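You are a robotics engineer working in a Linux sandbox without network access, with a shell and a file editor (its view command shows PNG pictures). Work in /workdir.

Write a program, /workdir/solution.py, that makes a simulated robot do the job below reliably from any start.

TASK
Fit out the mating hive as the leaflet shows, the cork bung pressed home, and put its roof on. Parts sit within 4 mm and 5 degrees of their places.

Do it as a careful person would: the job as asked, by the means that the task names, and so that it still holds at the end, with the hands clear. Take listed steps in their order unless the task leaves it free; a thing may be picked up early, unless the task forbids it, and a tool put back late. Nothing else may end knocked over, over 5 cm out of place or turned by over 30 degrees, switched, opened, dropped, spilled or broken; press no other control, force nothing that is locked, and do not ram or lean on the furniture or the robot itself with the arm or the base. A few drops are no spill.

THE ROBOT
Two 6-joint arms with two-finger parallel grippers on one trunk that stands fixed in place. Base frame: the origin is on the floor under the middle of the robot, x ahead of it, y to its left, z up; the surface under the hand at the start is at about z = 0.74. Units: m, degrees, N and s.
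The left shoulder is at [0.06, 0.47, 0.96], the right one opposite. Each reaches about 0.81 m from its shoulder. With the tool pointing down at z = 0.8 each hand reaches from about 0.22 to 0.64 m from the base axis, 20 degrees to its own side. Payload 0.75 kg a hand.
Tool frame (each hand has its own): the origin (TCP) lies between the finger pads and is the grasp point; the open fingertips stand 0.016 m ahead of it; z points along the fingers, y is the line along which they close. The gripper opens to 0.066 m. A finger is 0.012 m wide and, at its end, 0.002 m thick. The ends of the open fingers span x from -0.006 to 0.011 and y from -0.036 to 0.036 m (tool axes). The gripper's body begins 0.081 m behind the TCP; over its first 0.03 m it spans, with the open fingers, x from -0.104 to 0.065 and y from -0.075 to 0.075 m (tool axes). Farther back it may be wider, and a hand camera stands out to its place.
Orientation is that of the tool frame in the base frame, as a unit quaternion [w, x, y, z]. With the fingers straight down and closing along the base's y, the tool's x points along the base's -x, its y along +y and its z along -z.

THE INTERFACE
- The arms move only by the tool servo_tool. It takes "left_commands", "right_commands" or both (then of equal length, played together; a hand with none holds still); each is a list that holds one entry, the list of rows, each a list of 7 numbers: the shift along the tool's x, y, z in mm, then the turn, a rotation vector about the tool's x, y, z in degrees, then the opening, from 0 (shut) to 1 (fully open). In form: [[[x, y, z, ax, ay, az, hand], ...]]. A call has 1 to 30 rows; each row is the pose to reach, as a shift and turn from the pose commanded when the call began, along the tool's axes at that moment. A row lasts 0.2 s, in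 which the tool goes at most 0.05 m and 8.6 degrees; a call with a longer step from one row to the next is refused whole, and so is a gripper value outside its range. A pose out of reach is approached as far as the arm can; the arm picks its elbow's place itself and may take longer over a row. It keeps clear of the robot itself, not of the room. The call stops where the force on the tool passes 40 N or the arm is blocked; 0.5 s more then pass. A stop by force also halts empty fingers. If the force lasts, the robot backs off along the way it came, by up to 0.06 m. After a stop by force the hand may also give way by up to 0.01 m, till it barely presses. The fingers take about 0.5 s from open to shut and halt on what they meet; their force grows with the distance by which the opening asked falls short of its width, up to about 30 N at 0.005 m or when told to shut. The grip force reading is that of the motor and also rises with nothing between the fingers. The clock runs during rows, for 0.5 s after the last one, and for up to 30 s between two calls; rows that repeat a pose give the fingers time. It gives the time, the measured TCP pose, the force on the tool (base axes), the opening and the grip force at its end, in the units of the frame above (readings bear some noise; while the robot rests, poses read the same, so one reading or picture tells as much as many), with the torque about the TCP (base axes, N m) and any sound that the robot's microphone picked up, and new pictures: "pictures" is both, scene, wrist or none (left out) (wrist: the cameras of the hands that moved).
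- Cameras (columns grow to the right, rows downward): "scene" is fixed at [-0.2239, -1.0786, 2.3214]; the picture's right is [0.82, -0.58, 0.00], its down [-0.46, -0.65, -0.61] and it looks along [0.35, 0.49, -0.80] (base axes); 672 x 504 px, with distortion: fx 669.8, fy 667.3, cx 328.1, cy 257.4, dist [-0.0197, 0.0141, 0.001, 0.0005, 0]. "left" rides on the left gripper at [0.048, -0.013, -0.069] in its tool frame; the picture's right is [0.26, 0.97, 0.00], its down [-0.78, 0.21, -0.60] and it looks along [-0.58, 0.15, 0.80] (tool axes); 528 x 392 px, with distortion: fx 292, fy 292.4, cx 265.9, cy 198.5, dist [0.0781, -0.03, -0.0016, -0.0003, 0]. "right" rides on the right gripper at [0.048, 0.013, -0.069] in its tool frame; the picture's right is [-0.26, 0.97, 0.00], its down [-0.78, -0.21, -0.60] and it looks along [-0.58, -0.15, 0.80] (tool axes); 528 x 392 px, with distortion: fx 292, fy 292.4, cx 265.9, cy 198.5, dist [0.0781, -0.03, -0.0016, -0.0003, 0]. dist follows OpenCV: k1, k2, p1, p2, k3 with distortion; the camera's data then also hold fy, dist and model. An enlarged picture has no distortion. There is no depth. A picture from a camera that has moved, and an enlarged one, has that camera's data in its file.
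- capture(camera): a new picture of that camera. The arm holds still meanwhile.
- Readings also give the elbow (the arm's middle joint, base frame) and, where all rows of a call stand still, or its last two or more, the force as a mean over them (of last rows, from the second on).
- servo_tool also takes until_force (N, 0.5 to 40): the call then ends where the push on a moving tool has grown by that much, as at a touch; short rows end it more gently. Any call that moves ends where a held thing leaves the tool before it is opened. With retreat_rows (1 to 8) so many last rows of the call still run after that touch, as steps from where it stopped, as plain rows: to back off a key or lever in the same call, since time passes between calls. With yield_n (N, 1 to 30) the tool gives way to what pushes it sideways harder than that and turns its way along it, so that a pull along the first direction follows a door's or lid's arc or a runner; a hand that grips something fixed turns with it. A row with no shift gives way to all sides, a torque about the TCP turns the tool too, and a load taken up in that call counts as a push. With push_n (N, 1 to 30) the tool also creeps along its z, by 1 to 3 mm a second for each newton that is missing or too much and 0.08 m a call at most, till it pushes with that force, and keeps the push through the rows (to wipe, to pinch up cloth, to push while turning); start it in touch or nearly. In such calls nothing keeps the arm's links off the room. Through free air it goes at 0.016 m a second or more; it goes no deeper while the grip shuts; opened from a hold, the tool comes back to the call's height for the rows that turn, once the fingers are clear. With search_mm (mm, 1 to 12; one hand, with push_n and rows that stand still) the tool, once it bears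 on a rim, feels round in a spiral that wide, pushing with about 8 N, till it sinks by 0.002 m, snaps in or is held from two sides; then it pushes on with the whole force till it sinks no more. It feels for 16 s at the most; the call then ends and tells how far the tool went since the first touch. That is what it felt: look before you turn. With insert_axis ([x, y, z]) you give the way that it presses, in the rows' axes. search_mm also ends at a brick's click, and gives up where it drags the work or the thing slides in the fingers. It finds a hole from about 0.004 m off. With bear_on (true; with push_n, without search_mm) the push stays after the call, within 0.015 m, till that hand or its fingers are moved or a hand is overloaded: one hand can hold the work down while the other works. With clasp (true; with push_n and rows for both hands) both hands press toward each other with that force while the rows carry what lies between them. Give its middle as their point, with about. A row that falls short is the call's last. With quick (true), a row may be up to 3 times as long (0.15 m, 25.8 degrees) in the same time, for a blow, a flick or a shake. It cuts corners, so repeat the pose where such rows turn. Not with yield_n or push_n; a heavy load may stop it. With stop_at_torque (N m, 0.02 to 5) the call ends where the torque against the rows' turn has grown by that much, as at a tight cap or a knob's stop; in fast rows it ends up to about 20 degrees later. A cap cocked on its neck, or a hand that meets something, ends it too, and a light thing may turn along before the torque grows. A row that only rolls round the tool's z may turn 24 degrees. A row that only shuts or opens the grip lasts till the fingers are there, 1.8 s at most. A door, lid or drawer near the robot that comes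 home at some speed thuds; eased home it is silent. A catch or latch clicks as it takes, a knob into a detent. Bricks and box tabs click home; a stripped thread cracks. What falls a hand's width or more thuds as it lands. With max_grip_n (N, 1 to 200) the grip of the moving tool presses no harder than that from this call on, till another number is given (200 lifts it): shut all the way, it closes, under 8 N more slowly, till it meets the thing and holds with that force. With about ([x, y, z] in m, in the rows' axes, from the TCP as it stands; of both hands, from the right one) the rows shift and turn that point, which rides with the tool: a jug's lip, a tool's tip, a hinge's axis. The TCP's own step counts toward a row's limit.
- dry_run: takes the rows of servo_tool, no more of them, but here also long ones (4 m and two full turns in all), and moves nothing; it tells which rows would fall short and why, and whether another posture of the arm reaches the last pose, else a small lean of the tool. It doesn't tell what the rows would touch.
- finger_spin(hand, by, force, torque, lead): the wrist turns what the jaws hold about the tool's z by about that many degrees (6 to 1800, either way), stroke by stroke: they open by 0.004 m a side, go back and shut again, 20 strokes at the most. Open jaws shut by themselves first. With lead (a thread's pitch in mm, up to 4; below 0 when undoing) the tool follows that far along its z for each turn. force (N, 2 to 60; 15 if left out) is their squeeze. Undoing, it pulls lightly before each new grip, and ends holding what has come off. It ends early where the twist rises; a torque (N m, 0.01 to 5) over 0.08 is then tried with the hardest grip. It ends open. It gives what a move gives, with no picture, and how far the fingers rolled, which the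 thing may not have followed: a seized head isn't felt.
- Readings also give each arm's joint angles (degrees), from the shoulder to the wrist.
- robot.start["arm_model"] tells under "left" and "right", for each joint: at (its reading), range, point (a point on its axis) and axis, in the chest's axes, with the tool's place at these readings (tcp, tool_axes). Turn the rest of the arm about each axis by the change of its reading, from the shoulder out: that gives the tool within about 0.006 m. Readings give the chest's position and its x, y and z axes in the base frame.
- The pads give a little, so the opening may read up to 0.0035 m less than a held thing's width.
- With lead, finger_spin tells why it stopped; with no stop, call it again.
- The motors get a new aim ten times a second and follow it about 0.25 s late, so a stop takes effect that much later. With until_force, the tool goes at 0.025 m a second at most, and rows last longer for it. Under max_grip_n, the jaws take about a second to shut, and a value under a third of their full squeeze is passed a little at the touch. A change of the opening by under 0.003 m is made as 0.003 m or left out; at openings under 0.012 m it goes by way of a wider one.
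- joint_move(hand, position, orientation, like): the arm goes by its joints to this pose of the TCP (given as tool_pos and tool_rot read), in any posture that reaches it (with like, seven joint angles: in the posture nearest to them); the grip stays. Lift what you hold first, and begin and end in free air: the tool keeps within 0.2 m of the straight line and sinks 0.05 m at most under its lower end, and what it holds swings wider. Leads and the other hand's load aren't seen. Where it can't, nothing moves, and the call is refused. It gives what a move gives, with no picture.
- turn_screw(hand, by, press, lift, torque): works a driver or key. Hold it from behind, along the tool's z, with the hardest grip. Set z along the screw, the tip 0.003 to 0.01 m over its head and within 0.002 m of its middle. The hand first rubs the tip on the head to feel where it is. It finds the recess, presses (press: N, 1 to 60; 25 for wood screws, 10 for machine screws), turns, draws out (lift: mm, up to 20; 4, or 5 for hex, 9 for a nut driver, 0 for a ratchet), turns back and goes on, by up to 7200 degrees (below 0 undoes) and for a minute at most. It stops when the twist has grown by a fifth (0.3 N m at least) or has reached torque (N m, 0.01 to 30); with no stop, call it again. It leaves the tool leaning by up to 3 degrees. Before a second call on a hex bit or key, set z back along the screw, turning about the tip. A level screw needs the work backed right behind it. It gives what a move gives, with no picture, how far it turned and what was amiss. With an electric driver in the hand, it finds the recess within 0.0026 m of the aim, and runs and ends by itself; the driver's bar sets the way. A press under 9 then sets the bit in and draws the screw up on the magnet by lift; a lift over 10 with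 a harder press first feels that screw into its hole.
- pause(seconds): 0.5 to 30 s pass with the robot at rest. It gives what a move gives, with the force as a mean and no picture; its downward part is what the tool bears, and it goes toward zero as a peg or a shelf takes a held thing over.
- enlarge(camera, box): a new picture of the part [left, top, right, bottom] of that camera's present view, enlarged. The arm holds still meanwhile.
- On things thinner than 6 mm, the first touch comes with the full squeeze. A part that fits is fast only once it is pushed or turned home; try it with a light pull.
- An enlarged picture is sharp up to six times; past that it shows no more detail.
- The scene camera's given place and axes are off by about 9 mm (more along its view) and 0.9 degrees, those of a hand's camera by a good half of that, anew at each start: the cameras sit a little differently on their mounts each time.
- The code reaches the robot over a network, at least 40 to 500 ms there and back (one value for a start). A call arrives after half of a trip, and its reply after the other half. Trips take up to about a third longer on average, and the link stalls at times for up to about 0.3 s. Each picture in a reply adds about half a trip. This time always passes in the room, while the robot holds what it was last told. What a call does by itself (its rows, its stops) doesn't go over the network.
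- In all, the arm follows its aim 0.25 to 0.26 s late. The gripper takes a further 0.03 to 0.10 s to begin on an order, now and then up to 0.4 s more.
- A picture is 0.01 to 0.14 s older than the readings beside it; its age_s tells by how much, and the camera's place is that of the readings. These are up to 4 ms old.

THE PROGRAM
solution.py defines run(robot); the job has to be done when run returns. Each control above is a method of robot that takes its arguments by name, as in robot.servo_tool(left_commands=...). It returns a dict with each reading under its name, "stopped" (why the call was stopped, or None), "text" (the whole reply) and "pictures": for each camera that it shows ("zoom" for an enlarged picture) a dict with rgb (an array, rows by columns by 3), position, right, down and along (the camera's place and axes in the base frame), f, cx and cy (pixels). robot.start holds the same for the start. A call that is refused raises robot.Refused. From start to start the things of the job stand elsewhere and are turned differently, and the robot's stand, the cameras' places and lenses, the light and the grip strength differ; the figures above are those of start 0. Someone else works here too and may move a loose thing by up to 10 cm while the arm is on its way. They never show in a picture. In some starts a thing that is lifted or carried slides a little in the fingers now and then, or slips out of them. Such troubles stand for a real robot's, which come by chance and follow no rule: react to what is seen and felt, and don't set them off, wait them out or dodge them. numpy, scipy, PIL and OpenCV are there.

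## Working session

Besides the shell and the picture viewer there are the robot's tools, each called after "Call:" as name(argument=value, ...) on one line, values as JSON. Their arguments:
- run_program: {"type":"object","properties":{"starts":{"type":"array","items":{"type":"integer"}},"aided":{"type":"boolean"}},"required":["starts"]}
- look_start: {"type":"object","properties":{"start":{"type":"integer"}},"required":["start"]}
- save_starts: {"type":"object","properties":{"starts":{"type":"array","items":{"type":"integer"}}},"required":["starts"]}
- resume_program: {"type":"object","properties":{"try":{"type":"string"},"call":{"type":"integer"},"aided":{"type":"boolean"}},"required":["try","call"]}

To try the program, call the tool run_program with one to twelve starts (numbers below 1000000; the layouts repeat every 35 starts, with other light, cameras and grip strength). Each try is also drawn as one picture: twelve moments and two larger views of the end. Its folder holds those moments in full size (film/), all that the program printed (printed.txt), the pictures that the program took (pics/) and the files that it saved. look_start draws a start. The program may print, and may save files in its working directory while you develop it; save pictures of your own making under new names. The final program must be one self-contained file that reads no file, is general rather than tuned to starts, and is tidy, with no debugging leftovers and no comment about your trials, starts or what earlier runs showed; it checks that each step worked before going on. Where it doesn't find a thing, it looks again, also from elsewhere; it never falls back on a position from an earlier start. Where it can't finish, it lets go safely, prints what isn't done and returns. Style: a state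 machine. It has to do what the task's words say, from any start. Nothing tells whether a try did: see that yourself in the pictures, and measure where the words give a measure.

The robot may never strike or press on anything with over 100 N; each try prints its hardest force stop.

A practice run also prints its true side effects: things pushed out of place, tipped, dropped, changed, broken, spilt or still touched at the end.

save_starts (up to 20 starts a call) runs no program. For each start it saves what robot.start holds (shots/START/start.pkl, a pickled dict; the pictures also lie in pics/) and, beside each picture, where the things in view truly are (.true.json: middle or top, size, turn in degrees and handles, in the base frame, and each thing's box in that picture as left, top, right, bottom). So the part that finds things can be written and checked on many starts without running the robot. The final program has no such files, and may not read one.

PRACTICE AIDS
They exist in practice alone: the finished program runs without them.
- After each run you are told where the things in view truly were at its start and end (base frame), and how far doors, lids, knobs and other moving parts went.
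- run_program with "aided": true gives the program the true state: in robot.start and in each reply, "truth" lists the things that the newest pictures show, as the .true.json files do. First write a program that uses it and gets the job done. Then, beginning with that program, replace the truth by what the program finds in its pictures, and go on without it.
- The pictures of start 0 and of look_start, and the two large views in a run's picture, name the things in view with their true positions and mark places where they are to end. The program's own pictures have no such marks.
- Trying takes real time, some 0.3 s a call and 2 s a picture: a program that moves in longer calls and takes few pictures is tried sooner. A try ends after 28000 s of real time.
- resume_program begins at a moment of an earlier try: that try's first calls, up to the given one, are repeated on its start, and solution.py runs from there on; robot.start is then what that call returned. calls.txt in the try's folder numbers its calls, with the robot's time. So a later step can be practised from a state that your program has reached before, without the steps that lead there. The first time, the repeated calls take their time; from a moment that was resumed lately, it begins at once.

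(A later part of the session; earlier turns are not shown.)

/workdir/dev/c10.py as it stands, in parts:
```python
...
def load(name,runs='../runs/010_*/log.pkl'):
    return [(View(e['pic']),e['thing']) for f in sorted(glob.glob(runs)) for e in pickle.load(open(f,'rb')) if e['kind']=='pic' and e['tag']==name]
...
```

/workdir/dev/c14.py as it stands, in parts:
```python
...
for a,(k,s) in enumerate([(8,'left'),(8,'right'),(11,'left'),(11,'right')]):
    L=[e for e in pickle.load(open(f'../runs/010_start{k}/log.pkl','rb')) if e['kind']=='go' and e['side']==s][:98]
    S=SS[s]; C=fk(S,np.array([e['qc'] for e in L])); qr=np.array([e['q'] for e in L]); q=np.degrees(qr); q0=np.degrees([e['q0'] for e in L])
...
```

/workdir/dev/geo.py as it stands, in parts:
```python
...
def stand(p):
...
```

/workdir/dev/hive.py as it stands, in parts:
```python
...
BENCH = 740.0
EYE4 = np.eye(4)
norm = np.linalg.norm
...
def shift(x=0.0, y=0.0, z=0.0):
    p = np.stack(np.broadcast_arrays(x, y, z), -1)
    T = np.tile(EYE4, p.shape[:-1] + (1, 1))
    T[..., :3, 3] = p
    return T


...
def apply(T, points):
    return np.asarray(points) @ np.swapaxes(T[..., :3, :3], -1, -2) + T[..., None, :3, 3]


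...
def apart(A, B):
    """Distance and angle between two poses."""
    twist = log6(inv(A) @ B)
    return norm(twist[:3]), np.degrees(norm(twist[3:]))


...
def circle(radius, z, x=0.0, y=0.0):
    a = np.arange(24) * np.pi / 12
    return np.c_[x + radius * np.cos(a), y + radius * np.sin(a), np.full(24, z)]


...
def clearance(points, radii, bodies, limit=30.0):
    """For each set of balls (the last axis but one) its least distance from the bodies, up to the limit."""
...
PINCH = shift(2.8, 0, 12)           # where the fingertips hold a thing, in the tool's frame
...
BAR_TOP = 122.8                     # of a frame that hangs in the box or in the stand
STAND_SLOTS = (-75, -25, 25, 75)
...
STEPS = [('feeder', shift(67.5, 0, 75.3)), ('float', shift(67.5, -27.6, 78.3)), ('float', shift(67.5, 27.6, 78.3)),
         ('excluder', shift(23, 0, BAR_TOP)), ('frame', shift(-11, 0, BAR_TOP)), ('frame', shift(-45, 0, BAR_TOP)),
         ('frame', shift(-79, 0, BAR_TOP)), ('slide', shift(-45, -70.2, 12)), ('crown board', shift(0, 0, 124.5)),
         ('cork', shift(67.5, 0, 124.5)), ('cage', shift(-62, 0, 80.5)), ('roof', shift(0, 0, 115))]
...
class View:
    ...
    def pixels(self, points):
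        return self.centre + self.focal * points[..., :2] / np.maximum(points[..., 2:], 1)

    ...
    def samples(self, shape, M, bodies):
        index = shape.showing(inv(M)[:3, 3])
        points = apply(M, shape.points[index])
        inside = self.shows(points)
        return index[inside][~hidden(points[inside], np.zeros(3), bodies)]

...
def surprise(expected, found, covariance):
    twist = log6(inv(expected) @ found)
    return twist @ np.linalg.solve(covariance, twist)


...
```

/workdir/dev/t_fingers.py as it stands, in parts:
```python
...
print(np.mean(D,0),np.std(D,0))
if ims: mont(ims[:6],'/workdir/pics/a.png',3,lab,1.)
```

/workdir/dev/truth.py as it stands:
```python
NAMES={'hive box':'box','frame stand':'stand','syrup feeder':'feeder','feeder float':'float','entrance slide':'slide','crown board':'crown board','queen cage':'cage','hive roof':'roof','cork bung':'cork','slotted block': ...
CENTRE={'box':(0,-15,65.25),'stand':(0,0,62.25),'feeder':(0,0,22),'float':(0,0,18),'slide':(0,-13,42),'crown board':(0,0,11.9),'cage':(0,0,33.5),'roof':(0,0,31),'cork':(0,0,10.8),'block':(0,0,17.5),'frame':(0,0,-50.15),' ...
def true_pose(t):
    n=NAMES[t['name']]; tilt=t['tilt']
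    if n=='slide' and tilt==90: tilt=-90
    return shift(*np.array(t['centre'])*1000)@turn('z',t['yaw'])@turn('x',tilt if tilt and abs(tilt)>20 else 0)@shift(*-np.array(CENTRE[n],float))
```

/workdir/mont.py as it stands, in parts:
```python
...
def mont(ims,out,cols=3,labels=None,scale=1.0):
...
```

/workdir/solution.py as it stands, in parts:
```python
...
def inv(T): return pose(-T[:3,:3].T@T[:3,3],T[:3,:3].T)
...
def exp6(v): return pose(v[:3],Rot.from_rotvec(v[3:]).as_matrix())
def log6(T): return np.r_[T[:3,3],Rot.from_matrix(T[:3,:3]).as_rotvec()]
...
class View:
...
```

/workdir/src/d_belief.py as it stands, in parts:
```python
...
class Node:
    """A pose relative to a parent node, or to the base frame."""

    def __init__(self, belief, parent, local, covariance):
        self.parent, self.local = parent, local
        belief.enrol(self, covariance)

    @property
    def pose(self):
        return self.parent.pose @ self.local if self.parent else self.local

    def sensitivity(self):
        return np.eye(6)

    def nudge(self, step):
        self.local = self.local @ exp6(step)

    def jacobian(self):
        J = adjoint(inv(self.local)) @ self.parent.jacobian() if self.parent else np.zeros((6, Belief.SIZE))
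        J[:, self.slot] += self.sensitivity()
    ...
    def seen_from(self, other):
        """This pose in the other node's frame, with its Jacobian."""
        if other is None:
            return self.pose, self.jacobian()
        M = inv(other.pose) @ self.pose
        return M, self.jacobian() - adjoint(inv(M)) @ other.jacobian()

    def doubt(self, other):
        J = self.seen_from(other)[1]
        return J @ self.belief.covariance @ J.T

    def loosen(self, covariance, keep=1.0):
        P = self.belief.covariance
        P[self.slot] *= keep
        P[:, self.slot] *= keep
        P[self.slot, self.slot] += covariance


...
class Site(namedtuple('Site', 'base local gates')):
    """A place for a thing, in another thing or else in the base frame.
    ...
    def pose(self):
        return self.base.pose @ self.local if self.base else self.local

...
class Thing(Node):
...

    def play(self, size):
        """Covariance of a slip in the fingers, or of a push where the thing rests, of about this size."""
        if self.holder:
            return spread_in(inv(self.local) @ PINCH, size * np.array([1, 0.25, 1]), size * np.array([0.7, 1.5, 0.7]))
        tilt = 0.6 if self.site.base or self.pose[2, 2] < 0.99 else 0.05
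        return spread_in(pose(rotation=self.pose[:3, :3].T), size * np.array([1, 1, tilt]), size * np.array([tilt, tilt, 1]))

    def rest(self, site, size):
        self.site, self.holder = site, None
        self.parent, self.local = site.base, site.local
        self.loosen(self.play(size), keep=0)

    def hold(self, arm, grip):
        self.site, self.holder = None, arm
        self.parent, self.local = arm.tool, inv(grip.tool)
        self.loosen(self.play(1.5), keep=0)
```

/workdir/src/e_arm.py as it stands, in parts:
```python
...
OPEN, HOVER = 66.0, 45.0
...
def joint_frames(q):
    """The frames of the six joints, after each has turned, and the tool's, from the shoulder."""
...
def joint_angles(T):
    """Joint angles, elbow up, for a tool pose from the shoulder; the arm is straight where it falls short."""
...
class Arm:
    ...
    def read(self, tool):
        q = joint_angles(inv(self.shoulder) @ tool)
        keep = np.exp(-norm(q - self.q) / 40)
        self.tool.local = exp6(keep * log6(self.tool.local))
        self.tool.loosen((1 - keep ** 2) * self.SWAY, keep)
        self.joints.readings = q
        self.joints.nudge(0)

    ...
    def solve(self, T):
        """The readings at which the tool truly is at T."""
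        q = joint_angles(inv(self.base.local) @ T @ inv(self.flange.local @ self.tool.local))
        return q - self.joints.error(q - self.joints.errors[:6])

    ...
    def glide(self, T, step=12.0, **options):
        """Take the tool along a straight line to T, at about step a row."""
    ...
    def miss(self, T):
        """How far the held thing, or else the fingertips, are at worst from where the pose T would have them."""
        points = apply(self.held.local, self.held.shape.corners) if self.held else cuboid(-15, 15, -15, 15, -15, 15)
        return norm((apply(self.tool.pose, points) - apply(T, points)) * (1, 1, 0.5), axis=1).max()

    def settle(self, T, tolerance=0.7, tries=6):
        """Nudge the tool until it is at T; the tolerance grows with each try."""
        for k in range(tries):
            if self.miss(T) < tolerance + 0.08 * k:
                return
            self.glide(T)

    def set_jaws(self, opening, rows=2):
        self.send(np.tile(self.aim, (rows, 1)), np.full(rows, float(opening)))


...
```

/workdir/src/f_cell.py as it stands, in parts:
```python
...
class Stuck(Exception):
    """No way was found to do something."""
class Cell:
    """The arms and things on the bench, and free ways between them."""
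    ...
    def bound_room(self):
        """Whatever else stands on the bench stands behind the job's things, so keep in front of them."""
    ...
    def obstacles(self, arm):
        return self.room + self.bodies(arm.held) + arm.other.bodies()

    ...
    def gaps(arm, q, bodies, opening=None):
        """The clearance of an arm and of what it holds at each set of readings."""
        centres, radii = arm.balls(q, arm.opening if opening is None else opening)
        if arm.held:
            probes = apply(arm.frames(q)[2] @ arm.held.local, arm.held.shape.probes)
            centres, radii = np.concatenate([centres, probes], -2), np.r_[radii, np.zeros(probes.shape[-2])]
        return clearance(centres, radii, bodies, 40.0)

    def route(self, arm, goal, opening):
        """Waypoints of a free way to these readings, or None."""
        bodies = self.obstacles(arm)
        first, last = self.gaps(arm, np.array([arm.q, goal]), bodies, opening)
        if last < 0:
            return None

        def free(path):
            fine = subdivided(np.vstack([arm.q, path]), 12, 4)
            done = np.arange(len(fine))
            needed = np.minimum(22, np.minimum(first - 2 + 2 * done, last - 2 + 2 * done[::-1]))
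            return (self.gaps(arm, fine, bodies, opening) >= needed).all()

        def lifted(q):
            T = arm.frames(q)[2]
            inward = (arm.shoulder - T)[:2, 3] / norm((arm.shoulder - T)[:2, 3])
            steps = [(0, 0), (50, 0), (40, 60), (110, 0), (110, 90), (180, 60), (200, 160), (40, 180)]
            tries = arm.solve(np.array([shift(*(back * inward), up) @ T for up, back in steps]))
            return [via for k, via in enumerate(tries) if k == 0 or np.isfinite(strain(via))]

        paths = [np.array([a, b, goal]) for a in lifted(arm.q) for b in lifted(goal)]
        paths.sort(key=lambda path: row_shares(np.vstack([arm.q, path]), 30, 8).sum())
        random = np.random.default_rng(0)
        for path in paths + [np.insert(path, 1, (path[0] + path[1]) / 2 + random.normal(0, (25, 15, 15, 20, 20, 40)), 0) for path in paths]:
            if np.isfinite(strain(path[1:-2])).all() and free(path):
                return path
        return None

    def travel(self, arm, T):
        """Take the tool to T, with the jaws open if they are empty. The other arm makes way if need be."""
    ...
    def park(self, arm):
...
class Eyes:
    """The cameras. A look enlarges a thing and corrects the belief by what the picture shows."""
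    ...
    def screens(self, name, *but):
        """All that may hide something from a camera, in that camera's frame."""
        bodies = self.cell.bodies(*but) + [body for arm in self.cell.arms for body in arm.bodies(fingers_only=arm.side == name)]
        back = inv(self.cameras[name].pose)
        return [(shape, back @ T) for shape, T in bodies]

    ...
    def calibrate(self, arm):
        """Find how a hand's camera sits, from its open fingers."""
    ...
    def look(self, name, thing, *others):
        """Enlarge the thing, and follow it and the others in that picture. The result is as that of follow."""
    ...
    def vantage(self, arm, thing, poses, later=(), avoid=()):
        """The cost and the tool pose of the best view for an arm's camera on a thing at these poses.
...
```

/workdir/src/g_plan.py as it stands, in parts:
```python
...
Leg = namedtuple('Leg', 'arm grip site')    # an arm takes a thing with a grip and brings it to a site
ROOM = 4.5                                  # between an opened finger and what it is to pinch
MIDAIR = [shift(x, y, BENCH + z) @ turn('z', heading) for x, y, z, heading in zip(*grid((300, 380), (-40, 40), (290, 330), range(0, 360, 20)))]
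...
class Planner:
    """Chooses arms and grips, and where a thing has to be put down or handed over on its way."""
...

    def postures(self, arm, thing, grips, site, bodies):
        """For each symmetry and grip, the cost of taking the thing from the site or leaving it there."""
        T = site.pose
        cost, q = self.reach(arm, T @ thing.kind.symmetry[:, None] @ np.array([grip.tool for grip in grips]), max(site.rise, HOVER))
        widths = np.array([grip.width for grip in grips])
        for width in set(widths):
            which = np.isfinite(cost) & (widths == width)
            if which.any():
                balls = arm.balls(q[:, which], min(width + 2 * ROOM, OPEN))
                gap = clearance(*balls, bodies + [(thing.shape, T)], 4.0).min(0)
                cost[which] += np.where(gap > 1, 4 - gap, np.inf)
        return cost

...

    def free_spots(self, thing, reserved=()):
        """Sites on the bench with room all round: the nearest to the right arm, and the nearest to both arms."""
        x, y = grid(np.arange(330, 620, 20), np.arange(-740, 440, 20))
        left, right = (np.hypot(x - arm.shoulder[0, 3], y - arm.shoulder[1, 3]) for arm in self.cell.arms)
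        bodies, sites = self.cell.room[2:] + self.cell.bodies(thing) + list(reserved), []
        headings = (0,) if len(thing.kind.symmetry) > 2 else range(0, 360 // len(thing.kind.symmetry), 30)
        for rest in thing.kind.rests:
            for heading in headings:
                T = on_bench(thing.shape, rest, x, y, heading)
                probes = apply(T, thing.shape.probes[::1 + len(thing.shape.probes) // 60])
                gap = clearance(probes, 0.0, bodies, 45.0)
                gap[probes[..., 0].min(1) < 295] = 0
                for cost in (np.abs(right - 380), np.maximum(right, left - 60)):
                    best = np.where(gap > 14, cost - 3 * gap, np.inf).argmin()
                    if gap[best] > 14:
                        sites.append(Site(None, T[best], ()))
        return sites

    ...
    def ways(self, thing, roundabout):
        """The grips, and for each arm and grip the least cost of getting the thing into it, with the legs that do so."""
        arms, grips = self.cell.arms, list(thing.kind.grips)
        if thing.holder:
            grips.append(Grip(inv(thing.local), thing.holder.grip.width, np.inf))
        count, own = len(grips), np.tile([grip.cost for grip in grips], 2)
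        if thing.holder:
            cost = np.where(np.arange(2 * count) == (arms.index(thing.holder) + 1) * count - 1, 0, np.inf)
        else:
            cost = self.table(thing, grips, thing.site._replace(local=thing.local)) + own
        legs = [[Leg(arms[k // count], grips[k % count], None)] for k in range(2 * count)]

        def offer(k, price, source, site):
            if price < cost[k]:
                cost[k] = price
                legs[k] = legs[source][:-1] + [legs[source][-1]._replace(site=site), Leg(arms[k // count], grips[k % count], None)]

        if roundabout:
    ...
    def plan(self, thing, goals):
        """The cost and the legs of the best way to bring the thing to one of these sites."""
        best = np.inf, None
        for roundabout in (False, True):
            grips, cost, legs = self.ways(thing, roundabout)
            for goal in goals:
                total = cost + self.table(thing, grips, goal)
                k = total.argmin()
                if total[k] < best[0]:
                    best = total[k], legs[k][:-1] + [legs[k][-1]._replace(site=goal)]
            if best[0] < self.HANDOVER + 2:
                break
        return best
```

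```bash
cd /workdir && python3 - <<'E'
p='/workdir/src/g_plan.py'; s=open(p).read()
a=s.index("    def postures(self"); b=s.index("    def free_spots")
s=s[:a]+'''    def postures(self, arm, thing, grips, site, bodies, taking):
        """For each symmetry and grip, the cost of taking the thing from the site, or else of leaving it there."""
        T = site.pose
        cost, q = self.reach(arm, T @ thing.kind.symmetry[:, None] @ np.array([grip.tool for grip in grips]), max(site.rise, HOVER))
        widths = np.array([grip.width for grip in grips])
        for width in set(widths):
            which = np.isfinite(cost) & (widths == width)
            if which.any():
                balls = arm.balls(q[:, which], min(width + 2 * (ROOM if taking else SLACK), OPEN))
                gap = clearance(*balls, bodies + [(thing.shape, T)] * taking, 4.0).min(0)
                cost[which] += np.where(gap > 0.5, 4 - gap, np.inf)
        return cost

    def table(self, thing, grips, site, taking=True):
        """The cost at a site for each arm and grip, in one row, at the best symmetry."""
        bodies = self.cell.room + self.cell.bodies(thing)
        return np.concatenate([self.postures(arm, thing, grips, site, bodies, taking).min(0) for arm in self.cell.arms])

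'''+s[b:]
s=s.replace("ROOM = 4.5                                  # between an opened finger and what it is to pinch","ROOM, SLACK = 4.5, 2.0                      # between a finger and a thing before it is taken, and once it is let go")
s=s.replace("total = cost + self.table(thing, grips, goal)","total = cost + self.table(thing, grips, goal, taking=False)")
s=s.replace("self.table(thing, grips, thing.site._replace(local=thing.local))","self.table(thing, grips, thing.whereabouts)")
open(p,'w').write(s)
p='/workdir/src/d_belief.py'; s=open(p).read()
s=s.replace('''    def play(self, size):''','''    @property
    def whereabouts(self):
        return self.site._replace(local=self.local) if self.site else Site(None, self.pose, ())

    def play(self, size):''')
open(p,'w').write(s)
E
cat > src/j_job.py <<'E'


# -------------------------------------------------------------------------------------------- job

class Lost(Exception):
    """A thing is not where it was believed to be."""


class Job:
    """The state machine. Each state is a method that returns the next state."""

    def __init__(self, robot):
        self.cell = Cell(robot)
        self.eyes, self.planner = Eyes(self.cell), Planner(self.cell)
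        self.finder = Finder(self.cell, self.eyes)
        self.fitted, self.troubles = [], 0
        self.thing = self.goals = self.legs = self.site = None

    def run(self):
        state = self.survey
        while state:
            try:
                state = state()
            except (Lost, Stuck, Stopped, self.cell.robot.Refused) as trouble:
                state = self.recover(trouble)

    def recover(self, trouble):
        raise trouble

    # -- deciding

    def survey(self):
        for arm in self.cell.arms:
            self.eyes.calibrate(arm)
        self.finder.survey()
        return self.choose

    def choose(self):
        if len(self.fitted) == len(STEPS):
            return self.finish
        name, local = STEPS[len(self.fitted)]
        things = [thing for thing in self.cell.parts if thing.name == name and thing not in self.fitted]
        self.goals = [Site(self.cell.box, local, things[0].kind.gates)]
        self.thing = min(things, key=lambda thing: thing.pose[1, 3])
        return self.plan

    def plan(self):
        cost, self.legs = self.planner.plan(self.thing, self.goals)
        if not self.legs:
            raise Stuck(f'no way to move the {self.thing.name}')
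        return self.carry if self.thing.holder else self.reach

    # -- taking

    def reach(self):
        thing, (arm, grip, _) = self.thing, self.legs[0]
        bodies = self.cell.room + self.cell.bodies(thing) + (arm.other.bodies() if thing.holder else [])
        cost = self.planner.postures(arm, thing, [grip], thing.whereabouts, bodies, True)[:, 0]
        arm.grip = grip._replace(tool=thing.kind.symmetry[cost.argmin()] @ grip.tool)
        expected = thing.pose @ arm.grip.tool
        self.cell.travel(arm, shift(z=HOVER) @ expected)
        if not self.eyes.look(arm.side, thing, thing.site and thing.site.base):
            raise Lost(thing)
        distance, angle = apart(expected, thing.pose @ arm.grip.tool)
        return self.grasp if distance < 12 and angle < 8 or thing.holder else self.plan

    def grasp(self):
        thing, arm = self.thing, self.legs[0].arm
        giver, site = thing.holder, thing.whereabouts
        opening = self.cell.widest_opening(arm, thing.pose @ arm.grip.tool, arm.grip.width)
        arm.glide(shift(z=22) @ thing.pose @ arm.grip.tool, jaws=opening)
        if self.eyes.look(arm.side, thing) is False:
            raise Lost(thing)
        T = thing.pose @ arm.grip.tool
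        arm.settle(shift(z=22) @ T, 1.5)
        arm.glide(T, 8)
        arm.settle(T, 0.9, 4)
        arm.set_jaws(0)
        if not arm.has(arm.grip):
            arm.set_jaws(opening)
            arm.glide(shift(z=HOVER) @ T)
            raise Lost(thing)
        thing.hold(arm, arm.grip)
        arm.held = thing
        if giver:
            giver.held = None
            giver.set_jaws(giver.grip.width + 2 * ROOM)
            giver.glide(shift(z=HOVER) @ giver.tool.pose)
        else:
            arm.glide(shift(z=12) @ T, 6, free=False)
            arm.glide(shift(z=max(site.rise, HOVER)) @ T)
        self.check_hold(arm)
        return self.plan

    def check_hold(self, arm):
        if not arm.has(arm.grip) or self.eyes.look(arm.side, arm.held) is False:
            raise Lost(arm.held)

    # -- bringing

    def tool_at(self, height):
        """The tool's pose with the held thing this high over its site."""
        return shift(z=height) @ self.site.pose @ inv(self.thing.local)

    def carry(self):
        thing, (arm, grip, site) = self.thing, self.legs[0]
        if site.gates is None:
            self.cell.travel(arm, site.pose @ inv(thing.local))
            self.legs.pop(0)
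            return self.reach
        cost = self.planner.postures(arm, thing, [grip], site, self.cell.room + self.cell.bodies(thing), False)[:, 0]
        self.site = site._replace(local=site.local @ thing.kind.symmetry[cost.argmin()])
        self.cell.travel(arm, self.tool_at(site.rise + 5))
        if site.gates:
            later = arm.bodies(arm.solve(self.tool_at(0))) + [(thing.shape, self.site.pose)]
            poses = [shift(z=gate + 3) @ self.site.pose for gate in site.gates]
            cost, T = self.eyes.vantage(arm.other, thing, poses, later[:-1], [arm.camera.pose[:3, 2]])
            if T is not None:
                self.cell.travel(arm.other, T)
        return self.insert

    def watch(self, arm):
        """Look at the held thing and its site from both hands."""
        seen = [self.eyes.look(side, self.thing, self.site.base) for side in (arm.other.side, arm.side)]
        if not arm.has(arm.grip) or not any(seen):
            raise Lost(self.thing)

    def align(self, arm, height):
        for _ in range(4):
            arm.settle(self.tool_at(height), 1.5, 2)
            self.watch(arm)
            error = arm.miss(self.tool_at(height))
            arm.settle(self.tool_at(height))
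            if error < 2.5:
                return

    def lower(self, arm, height):
        """Go down to this height, and tell whether the thing got there."""
        arm.glide(self.tool_at(height), 6, free=False)
        return (self.thing.pose - self.site.pose)[2, 3] < max(height, 0) + 2.5

    def insert(self):
        arm, gates = self.thing.holder, self.site.gates
        for gate in gates:
            for attempt in range(5):
                self.align(arm, gate + 3.5)
                if self.lower(arm, max(gate - 7, -1.5)):
                    break
                self.thing.loosen(self.thing.play(1))
            else:
                raise Stuck(f'the {self.thing.name} does not go in')
        if not gates or gates[-1] > 6:
            arm.glide(self.tool_at(4))
            arm.settle(self.tool_at(4), 1.0, 3)
            self.lower(arm, -1.5)
        return self.release

    def release(self):
        thing, arm = self.thing, self.thing.holder
        arm.set_jaws(arm.grip.width + 2 * SLACK + 1)
        arm.held = None
        thing.rest(self.site, 1.5)
        T = arm.tool.pose
        arm.glide(shift(z=15) @ T, 6, free=False)
        arm.glide(shift(z=HOVER) @ T)
        arm.set_jaws(OPEN)
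        seen = [self.eyes.look(side, thing, self.site.base) for side in (arm.side, arm.other.side)[:1 + bool(self.site.gates)]]
        if not any(seen):
            raise Lost(thing)
        if self.legs[0].site is not self.goals[0]:
            return self.plan
        self.fitted.append(thing)
        return self.choose

    def finish(self):
        for arm in self.cell.arms:
            self.cell.park(arm)


def run(robot):
    Job(robot).run()
E
cat > src/h_find.py <<'E'


# ---------------------------------------------------------------------------------------- finding

class Finder:
    def __init__(self, cell, eyes):
        self.cell, self.eyes = cell, eyes
E
python3 - <<'E'
p='/workdir/src/e_arm.py'; s=open(p).read()
s=s.replace('''    def set_jaws(self''','''    def has(self, grip):
        """Whether the shut jaws stand as far apart as they would on this grip."""
        return max(grip.width - 5.5, 0.3) < self.opening < grip.width + 3

    def set_jaws(self''')
open(p,'w').write(s)
p='/workdir/src/f_cell.py'; s=open(p).read()
s=s.replace('''    def route(self''','''    def widest_opening(self, arm, T, width):
        """How far the jaws may be open on their way down to a grip of this width at T."""
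        q, bodies = arm.solve(shift(z=[0, 8, 16, 28]) @ T), self.obstacles(arm)
        openings = np.minimum(width + 2 * np.array([14, 10, 7, ROOM]), OPEN)
        return max(openings, key=lambda opening: min(self.gaps(arm, q, bodies, opening).min(), 9))

    def route(self''')
open(p,'w').write(s)
E
cat > dev/hooks.py <<'E'
# ======== development hooks (not part of the final program)
import pickle, time, traceback
np.set_printoptions(precision=1, suppress=True, linewidth=200)
LOG, PICS, TRUTH, DEV = [], [], {}, {}
def log(*a):
    LOG.append('%4d %6.1f ' % (DEV.get('calls', 0), DEV.get('time', 0)) + ' '.join(str(x) for x in a))
def deg6(t): return np.r_[t[:3], np.degrees(t[3:])]
class Spy:
    def __init__(self, robot):
        self._r, self.start, self.Refused = robot, robot.start, robot.Refused
        self.note(robot.start)
    def note(self, r):
        if r.get('truth'):
            DEV['truth'] = r['truth']
            names = {t['name'] for t in r['truth']}
            for n in names: TRUTH[n] = [t for t in r['truth'] if t['name'] == n] + [t for t in TRUTH.get(n, [])[sum(t['name'] == n for t in r['truth']):]]
        DEV['time'] = r.get('time_s', DEV.get('time', 0)); DEV['reply'] = r
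        if 'left_tool_pos' in r: DEV['move'] = r
    def __getattr__(self, name):
        def call(**k):
            DEV['calls'] = DEV.get('calls', 0) + 1
            r = getattr(self._r, name)(**k); self.note(r)
            if r.get('stopped'): log('STOPPED', name, r['stopped'])
            for line in str(r.get('text', '')).splitlines():
                if any(w in line.lower() for w in ('sound', 'heard', 'short', 'slid', 'left the')): log('TEXT', line[:200])
            return r
        return call
def truth_error(thing):
    c = [true_pose(t) for t in DEV.get('truth', []) if NAMES.get(t['name']) == thing.name]
    if not c: return ''
    m = lambda T: apply(T, CENTRE[thing.name])[0]
    T = min(c, key=lambda T: norm(m(T) - m(thing.pose)))
    t = [t for t in DEV['truth'] if NAMES.get(t['name']) == thing.name and np.allclose(true_pose(t), T)][0]
    return 'vs truth %s tilt %s/%.0f' % (m(thing.pose) - m(T), t['tilt'], np.degrees(np.arccos(np.clip(thing.pose[2, 2], -1, 1))))
def overlay(view, items, label):
    if not PICS or PICS[-1]['view'] is not view:
        if PICS: PICS[-1]['view'] = None
        PICS.append(dict(view=view, jpg=cv2.imencode('.jpg', np.ascontiguousarray(view.rgb[..., ::-1]).astype(np.uint8), [1, 93])[1], focal=view.focal, centre=view.centre, dots=[], label=[], call=DEV.get('calls'), fits=[]))
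    PICS[-1]['dots'] += items; PICS[-1]['label'].append(label)
_follow, _match = Eyes.follow, View.match
def match(self, shape, M, covariance, bodies):
    m = _match(self, shape, M, covariance, bodies); DEV.setdefault('scores', []).append('%.2f/%.0f' % (m.score, surprise(M, m.pose, covariance)) if m else '-'); DEV['match'] = m
    return m
def follow(self, name, view, thing):
    cam = self.cameras[name]; before = thing.seen_from(cam)[0]; doubt = thing.doubt(cam); DEV['scores'] = []
    r = _follow(self, name, view, thing); M = thing.seen_from(cam)[0]
    index = view.samples(thing.shape, M, self.screens(name, thing))
    overlay(view, [(view.pixels(apply(M, thing.shape.points[index])).astype(np.float16), r)], '%s %s' % (thing.name, DEV['scores']))
    PICS[-1]['fits'].append(dict(name=thing.name, before=before, after=M, doubt=doubt, camera=name, C=cam.pose, result=r, others=[(t.name, t.pose) for t in self.cell.things if t.known and t is not thing], arms=[(a.q, a.opening, a.tool.pose) for a in self.cell.arms]))
    log('  pic', len(PICS) - 1, name, thing.name, r, *DEV['scores'], 'len %.0f' % thing.shape.lengths[index].sum(), 'moved', deg6(log6(inv(before) @ M)), truth_error(thing))
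    return r
Eyes.follow, View.match = follow, match
def traced(cls, name, text=None):
    f = getattr(cls, name)
    def g(self, *a, **k):
        t = time.process_time(); r = f(self, *a, **k)
        if text: log(text(self, r, *a), '(%.1fs)' % (time.process_time() - t) if time.process_time() - t > 2 else '')
        return r
    g.__name__ = name; setattr(cls, name, g)
def lean(g): return np.degrees(np.arccos(-g.tool[2, 2]))
def show(legs):
    f = lambda l: '%s%d>%s' % (l.arm.side[0].upper(), round(lean(l.grip)), 'air' if l.site.gates is None else l.site.base.name if l.site.base else '(%d,%d)' % tuple(l.site.local[:2, 3]))
    return ' '.join(map(f, legs)) if legs else 'NONE'
traced(Planner, 'plan', lambda s, r, thing, goals: 'PLAN %s %.1f %s' % (thing.name, r[0], show(r[1])))
traced(Arm, 'settle', lambda s, r, T, *a: '    settle %s miss %.1f' % (s.side, s.miss(T)))
traced(Arm, 'swing', lambda s, r, p, *a: '    swing %s off %s' % (s.side, s.q - p[-1]))
traced(Arm, 'set_jaws', lambda s, r, o, *a: '    jaws %s %.0f -> %.1f force %s' % (s.side, o, s.opening, DEV['move'][s.side + '_finger_force']))
traced(Eyes, 'calibrate', lambda s, r, arm: 'calibrate %s %s %s %s' % (arm.side, r, DEV['scores'][-1], deg6(log6(inv(arm.mount) @ arm.camera.local))))
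traced(Job, 'lower', lambda s, r, arm, h: '  lower %.1f %s at %s' % (h, r, deg6(log6(inv(s.site.pose) @ s.thing.pose))))
traced(Job, 'check_hold', lambda s, r, arm: '  in hand %s' % deg6(log6(inv(PINCH) @ arm.held.local @ arm.grip.tool @ PINCH)))
traced(Job, 'release', lambda s, r: 'RELEASED %s off %s' % (s.thing.name, deg6(log6(inv(s.site.pose) @ s.thing.pose))))
def stated(name):
    f = getattr(Job, name)
    def g(self, *a):
        log('==', name, self.thing.name if self.thing else '', *a); return f(self, *a)
    setattr(Job, name, g)
for _n in ('reach', 'grasp', 'carry', 'insert', 'release', 'recover', 'finish'): stated(_n)
def run(robot):
    job = None
    try:
        job = Job(Spy(robot)); DEV['job'] = job
        DEV.get('main', Job.run)(job)
    except BaseException:
        log(traceback.format_exc()); print(traceback.format_exc()[-300:])
    finally:
        for p in PICS: p['view'] = None
        open('log.txt', 'w').write('\n'.join(LOG)); pickle.dump(dict(pics=PICS, data=DEV.get('data')), open('log.pkl', 'wb'))
        print('fitted', len(job.fitted) if job else None, 'calls', DEV.get('calls'), 'cpu %.0f' % time.process_time())
E
cat > dev/aided.py <<'E'
def cheat_survey(self):
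    cell = self.cell
    for arm in cell.arms: cell.park(arm)
    for n in ('scene', 'left', 'right'): cell.robot.capture(camera=n)
    truth = [t for l in TRUTH.values() for t in l if t['name'] in NAMES]
    for t in sorted(truth, key=lambda t: t['name'] != 'frame stand'):
        n = NAMES[t['name']]; T = true_pose(t)
        free = [x for x in cell.things if x.name == n and not x.known]
        if not free: continue
        if n in ('frame', 'excluder'):
            x = (inv(cell.stand.pose) @ T)[0, 3]
            free[0].rest(Site(cell.stand, shift(min(STAND_SLOTS, key=lambda s: abs(s - x)), 0, BAR_TOP), (111, 13)), 0.8)
        else:
            T[2, 3] = BENCH if T[2, 2] > 0.99 else T[2, 3]
            free[0].rest(Site(None, T, ()), 2)
    log('unknown', [t.name for t in cell.things if not t.known])
    cell.bound_room()
    for n in ('left', 'right', 'scene'):
        for t in (cell.box, cell.parts[-1], cell.parts[0], cell.parts[8]):
            if t.known: self.eyes.look(n, t)
Finder.survey = cheat_survey
E
cat > pics.py <<'E'
"""pics.py RUN first last|list [cols scale] : overlays of logged looks -> pics/a.png"""
import sys,pickle,glob,cv2,numpy as np
from mont import mont
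d=glob.glob('/workdir/runs/%s*'%sys.argv[1]); d=[x for x in d if x.endswith(sys.argv[1])] or d
P=pickle.load(open(d[0]+'/log.pkl','rb'))['pics']
ks=[k for a in sys.argv[2].split(',') for k in (range(int(a.split('-')[0]),int(a.split('-')[1])+1) if '-' in a else [int(a)]) if k<len(P)]
cols=int(sys.argv[3]) if len(sys.argv)>3 else 4; sc=float(sys.argv[4]) if len(sys.argv)>4 else .9
ims=[]
for k in ks:
    im=cv2.imdecode(P[k]['jpg'],1); f=sc*528/im.shape[1]; im=cv2.resize(im,None,fx=f,fy=f,interpolation=cv2.INTER_AREA if f<1 else cv2.INTER_CUBIC)
    for n,(uv,r) in enumerate(P[k]['dots'] if len(sys.argv)<6 else []):
        for u,v in (uv.astype(float)+.5)*f-.5: cv2.circle(im,(int(u*16),int(v*16)),10,[(0,255,0),(255,255,0),(255,0,255)][n%3] if r else (0,0,255),-1,cv2.LINE_AA,4)
    ims.append(im)
mont(ims,'/workdir/pics/a.png',cols,['%d %s'%(k,' '.join(P[k]['label']).replace("'",'')[:48]) for k in ks])
E
python3 build.py dev/truth.py dev/hooks.py dev/aided.py
cat >> dev/fake.py <<'E'
E
cat > dev/offline.py <<'E'
"""offline.py START : run solution.py's logic on a perfect kinematic stand-in (looks always succeed)"""
import sys,pickle,types,os; sys.path[:0]=['/workdir']
import solution as S, numpy as np
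from solution import *
LAY=pickle.load(open('/workdir/dev/layouts.pkl','rb'))
class Fake:
    class Refused(Exception): pass
    def __init__(s,n):
        s.start=pickle.load(open(f'/workdir/shots/{n}/start.pkl','rb')); s.start['truth']=LAY[n]; s.r={k:v for k,v in s.start.items() if k!='truth'}; s.r['stopped']=None; s.r['text']=''
    def capture(s,camera): return dict(pictures=s.start['pictures'])
    def servo_tool(s,**k):
        job=DEV['job']
        for arm in job.cell.arms:
            rows=k.get(arm.side+'_commands')
            if not rows: continue
            R=np.array(rows[0]); assert len(R)<=30
            P=[EYE4]+[exp6(np.r_[r[:3],np.radians(r[3:6])]) for r in R]
            for a,b in zip(P,P[1:]): assert apart(a,b)[0]<50 and apart(a,b)[1]<8.6,apart(a,b)
            q=arm.q.copy(); C=joint_frames(arm.aim)[-1]
            for p in P[1:]:
                aim=joint_angles(C@p); m,h=arm.play(q)
                for _ in range(3): q=np.clip(q,aim-m-h,aim-m+h); m,h=arm.play(q)
            T=arm.shoulder@joint_frames(q)[-1]; x,y,z,w=Rotation.from_matrix(T[:3,:3]).as_quat()
            s.r[arm.side+'_tool_pos']=T[:3,3]/1000; s.r[arm.side+'_tool_rot']=[w,x,y,z]
            s.r[arm.side+'_opening']=R[-1,6]*.066 if R[-1,6]>0 else (arm.grip.width-1)/1000
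            s.r['time_s']+=len(R)*.2+.5
        return dict(s.r)
Eyes.look=lambda *a:True; Eyes.calibrate=lambda *a:True
os.makedirs('/tmp/off',exist_ok=True); os.chdir('/tmp/off')
for n in sys.argv[1:]:
    LOG.clear(); TRUTH.clear(); DEV['calls']=0; S.run(Fake(int(n))); os.rename('log.txt',f'log{n}.txt'); print(n,DEV['time'])
E
python3 dev/offline.py 8; grep -v "settle\|swing\|jaws" /tmp/off/log8.txt | tail -70
```

```text
solution.py 1561 lines
fitted 12 calls 255 cpu 59
8 580.5999999999992
 144  336.3 == insert frame
 146  339.1   lower 101.0 True at [  0.5  -0.5 100.4  -0.1   0.   -0.1] 
 148  342.9   lower 12.0 True at [ 0.4 -0.4 12.   0.   0.  -0.1] 
 150  345.5   lower -1.5 True at [ 0.4 -0.4 -1.5 -0.   0.  -0.1] 
 150  345.5 == release frame
 154  350.5 RELEASED frame off [0. 0. 0. 0. 0. 0.] 
 154  350.5 PLAN slide 0.7 R45>box 
 154  350.5 == reach slide
 156  358.9 == grasp slide
 161  366.2   in hand [0. 0. 0. 0. 0. 0.] 
 161  366.2 PLAN slide 0.0 R45>box 
 161  366.2 == carry slide
 166  385.3 == insert slide
 168  388.1   lower 51.0 True at [ 0.  0. 51.  0. -0. -0.] 
 170  391.3   lower -1.5 True at [-0.   0.  -1.5  0.   0.  -0. ] 
 170  391.3 == release slide
 174  396.5 RELEASED slide off [0. 0. 0. 0. 0. 0.] 
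 174  396.5 PLAN crown board 10.5 L0>stand L45>box (2.7s)
 174  396.5 == reach crown board
 176  403.9 == grasp crown board
 181  411.2   in hand [0. 0. 0. 0. 0. 0.] 
 181  411.2 PLAN crown board 10.5 L0>stand L45>box (2.5s)
 181  411.2 == carry crown board
 182  415.1 == insert crown board
 184  418.1   lower -1.5 True at [-0.   0.  -1.5  0.  -0.   0. ] 
 184  418.1 == release crown board
 188  423.3 RELEASED crown board off [0. 0. 0. 0. 0. 0.] 
 188  423.3 PLAN crown board 4.5 L45>box 
 188  423.3 == reach crown board
 190  433.7 == grasp crown board
 195  441.0   in hand [ 0. -0.  0.  0.  0.  0.] 
 195  441.0 PLAN crown board 0.2 L45>box 
 195  441.0 == carry crown board
 200  464.9 == insert crown board
 202  467.7   lower -1.0 True at [ 0. -0. -1. -0. -0. -0.] 
 202  467.7 == release crown board
 206  472.7 RELEASED crown board off [0. 0. 0. 0. 0. 0.] 
 206  472.7 PLAN cork 0.0 R0>box 
 206  472.7 == reach cork
 207  476.8 == grasp cork
 212  484.1   in hand [0. 0. 0. 0. 0. 0.] 
 212  484.1 PLAN cork 0.0 R0>box 
 212  484.1 == carry cork
 214  493.9 == insert cork
 216  496.7   lower -1.0 True at [-0. -0. -1. -0.  0. -0.] 
 216  496.7 == release cork
 220  501.9 RELEASED cork off [0. 0. 0. 0. 0. 0.] 
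 220  501.9 PLAN cage 2.2 R24>box 
 220  501.9 == reach cage
 221  505.8 == grasp cage
 226  513.1   in hand [-0. -0. -0.  0.  0.  0.] 
 226  513.1 PLAN cage 1.5 R24>box 
 226  513.1 == carry cage
 229  529.8 == insert cage
 231  532.6   lower 43.0 True at [ 0.  -0.4 42.9 -0.  -0.   0. ] 
 233  535.6   lower -1.5 True at [ 0.  -0.3 -1.5 -0.   0.   0. ] 
 233  535.6 == release cage
 237  540.4 RELEASED cage off [0. 0. 0. 0. 0. 0.] 
 237  540.4 PLAN roof 0.6 R24>box 
 237  540.4 == reach roof
 238  544.7 == grasp roof
 243  552.0   in hand [-0.  0.  0.  0.  0.  0.] 
 243  552.0 PLAN roof 0.0 R24>box 
 243  552.0 == carry roof
 245  560.6 == insert roof
 247  563.4   lower 9.0 True at [-0.2 -0.1  8.9 -0.   0.   0. ] 
 249  565.8   lower -1.5 True at [-0.2 -0.1 -1.6 -0.   0.   0. ] 
 249  565.8 == release roof
 253  570.8 RELEASED roof off [0. 0. 0. 0. 0. 0.] 
 253  570.8 == finish roof
```

Call:
run_program(starts=[8], aided=true)

```text
start 8: the program ran to its end; ended at 1710 s after 959 calls; force stops 0; side effects: hive bung is still touched; picture: runs/011_start8/film.png
truly, at the start (base frame, m): hive box middle [0.478, -0.057, 0.805], turned -91.0 degrees; comb frame middle [0.49, 0.266, 0.814], turned -90.0 degrees; comb frame middle [0.49, 0.216, 0.814], turned -90.0 degrees; comb frame middle [0.49, 0.166, 0.814], turned -90.0 degrees; queen excluder middle [0.49, 0.116, 0.809], turned -90.0 degrees; syrup feeder middle [0.32, -0.25, 0.762], turned -112.0 degrees; feeder float middle [0.312, -0.37, 0.758], turned 134.0 degrees; feeder float middle [0.442, -0.401, 0.758], turned 24.0 degrees; entrance slide middle [0.319, -0.575, 0.753], turned -129.0 degrees; crown board middle [0.383, 0.382, 0.752], turned 3.0 degrees; queen cage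 middle [0.456, -0.512, 0.773], turned -120.0 degrees; hive roof middle [0.583, -0.352, 0.771], turned 85.0 degrees; cork bung middle [0.347, -0.04, 0.751], turned 79.0 degrees; frame stand middle [0.49, 0.191, 0.802], turned -90.0 degrees; slotted block middle [0.33, -0.465, 0.757], turned -92.0 degrees
truly, at the end (base frame, m): hive box middle [0.476, -0.051, 0.805], turned -92.0 degrees; comb frame middle [0.494, 0.026, 0.814], turned -92.0 degrees; syrup feeder middle [0.49, -0.12, 0.84], turned 88.0 degrees; feeder float middle [0.464, -0.118, 0.84], turned -78.0 degrees; entrance slide middle [0.409, -0.003, 0.796], turned -92.0 degrees; crown board middle [0.492, -0.052, 0.877], turned -92.0 degrees; queen cage middle [0.456, -0.512, 0.773], turned -120.0 degrees; hive roof middle [0.583, -0.352, 0.771], turned 85.0 degrees; cork bung middle [0.489, -0.119, 0.88], turned -167.0 degrees; frame stand middle [0.489, 0.187, 0.802], turned -89.0 degrees; leaflet middle [0.802, -0.353, 0.873], turned -91.0 degrees; slotted block middle [0.33, -0.465, 0.757], turned -92.0 degrees
'==', name, self.thing.name if self.thing else '', *a); return f(self, *a)
                                                                       ~^^^^^^^^^^
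  File "solution.py", line 1410, in insert
    raise Stuck(f'the {self.thing.name} does not go in')
<run_path>.Stuck: the cork does not go in

fitted 9 calls 959 cpu 227
```

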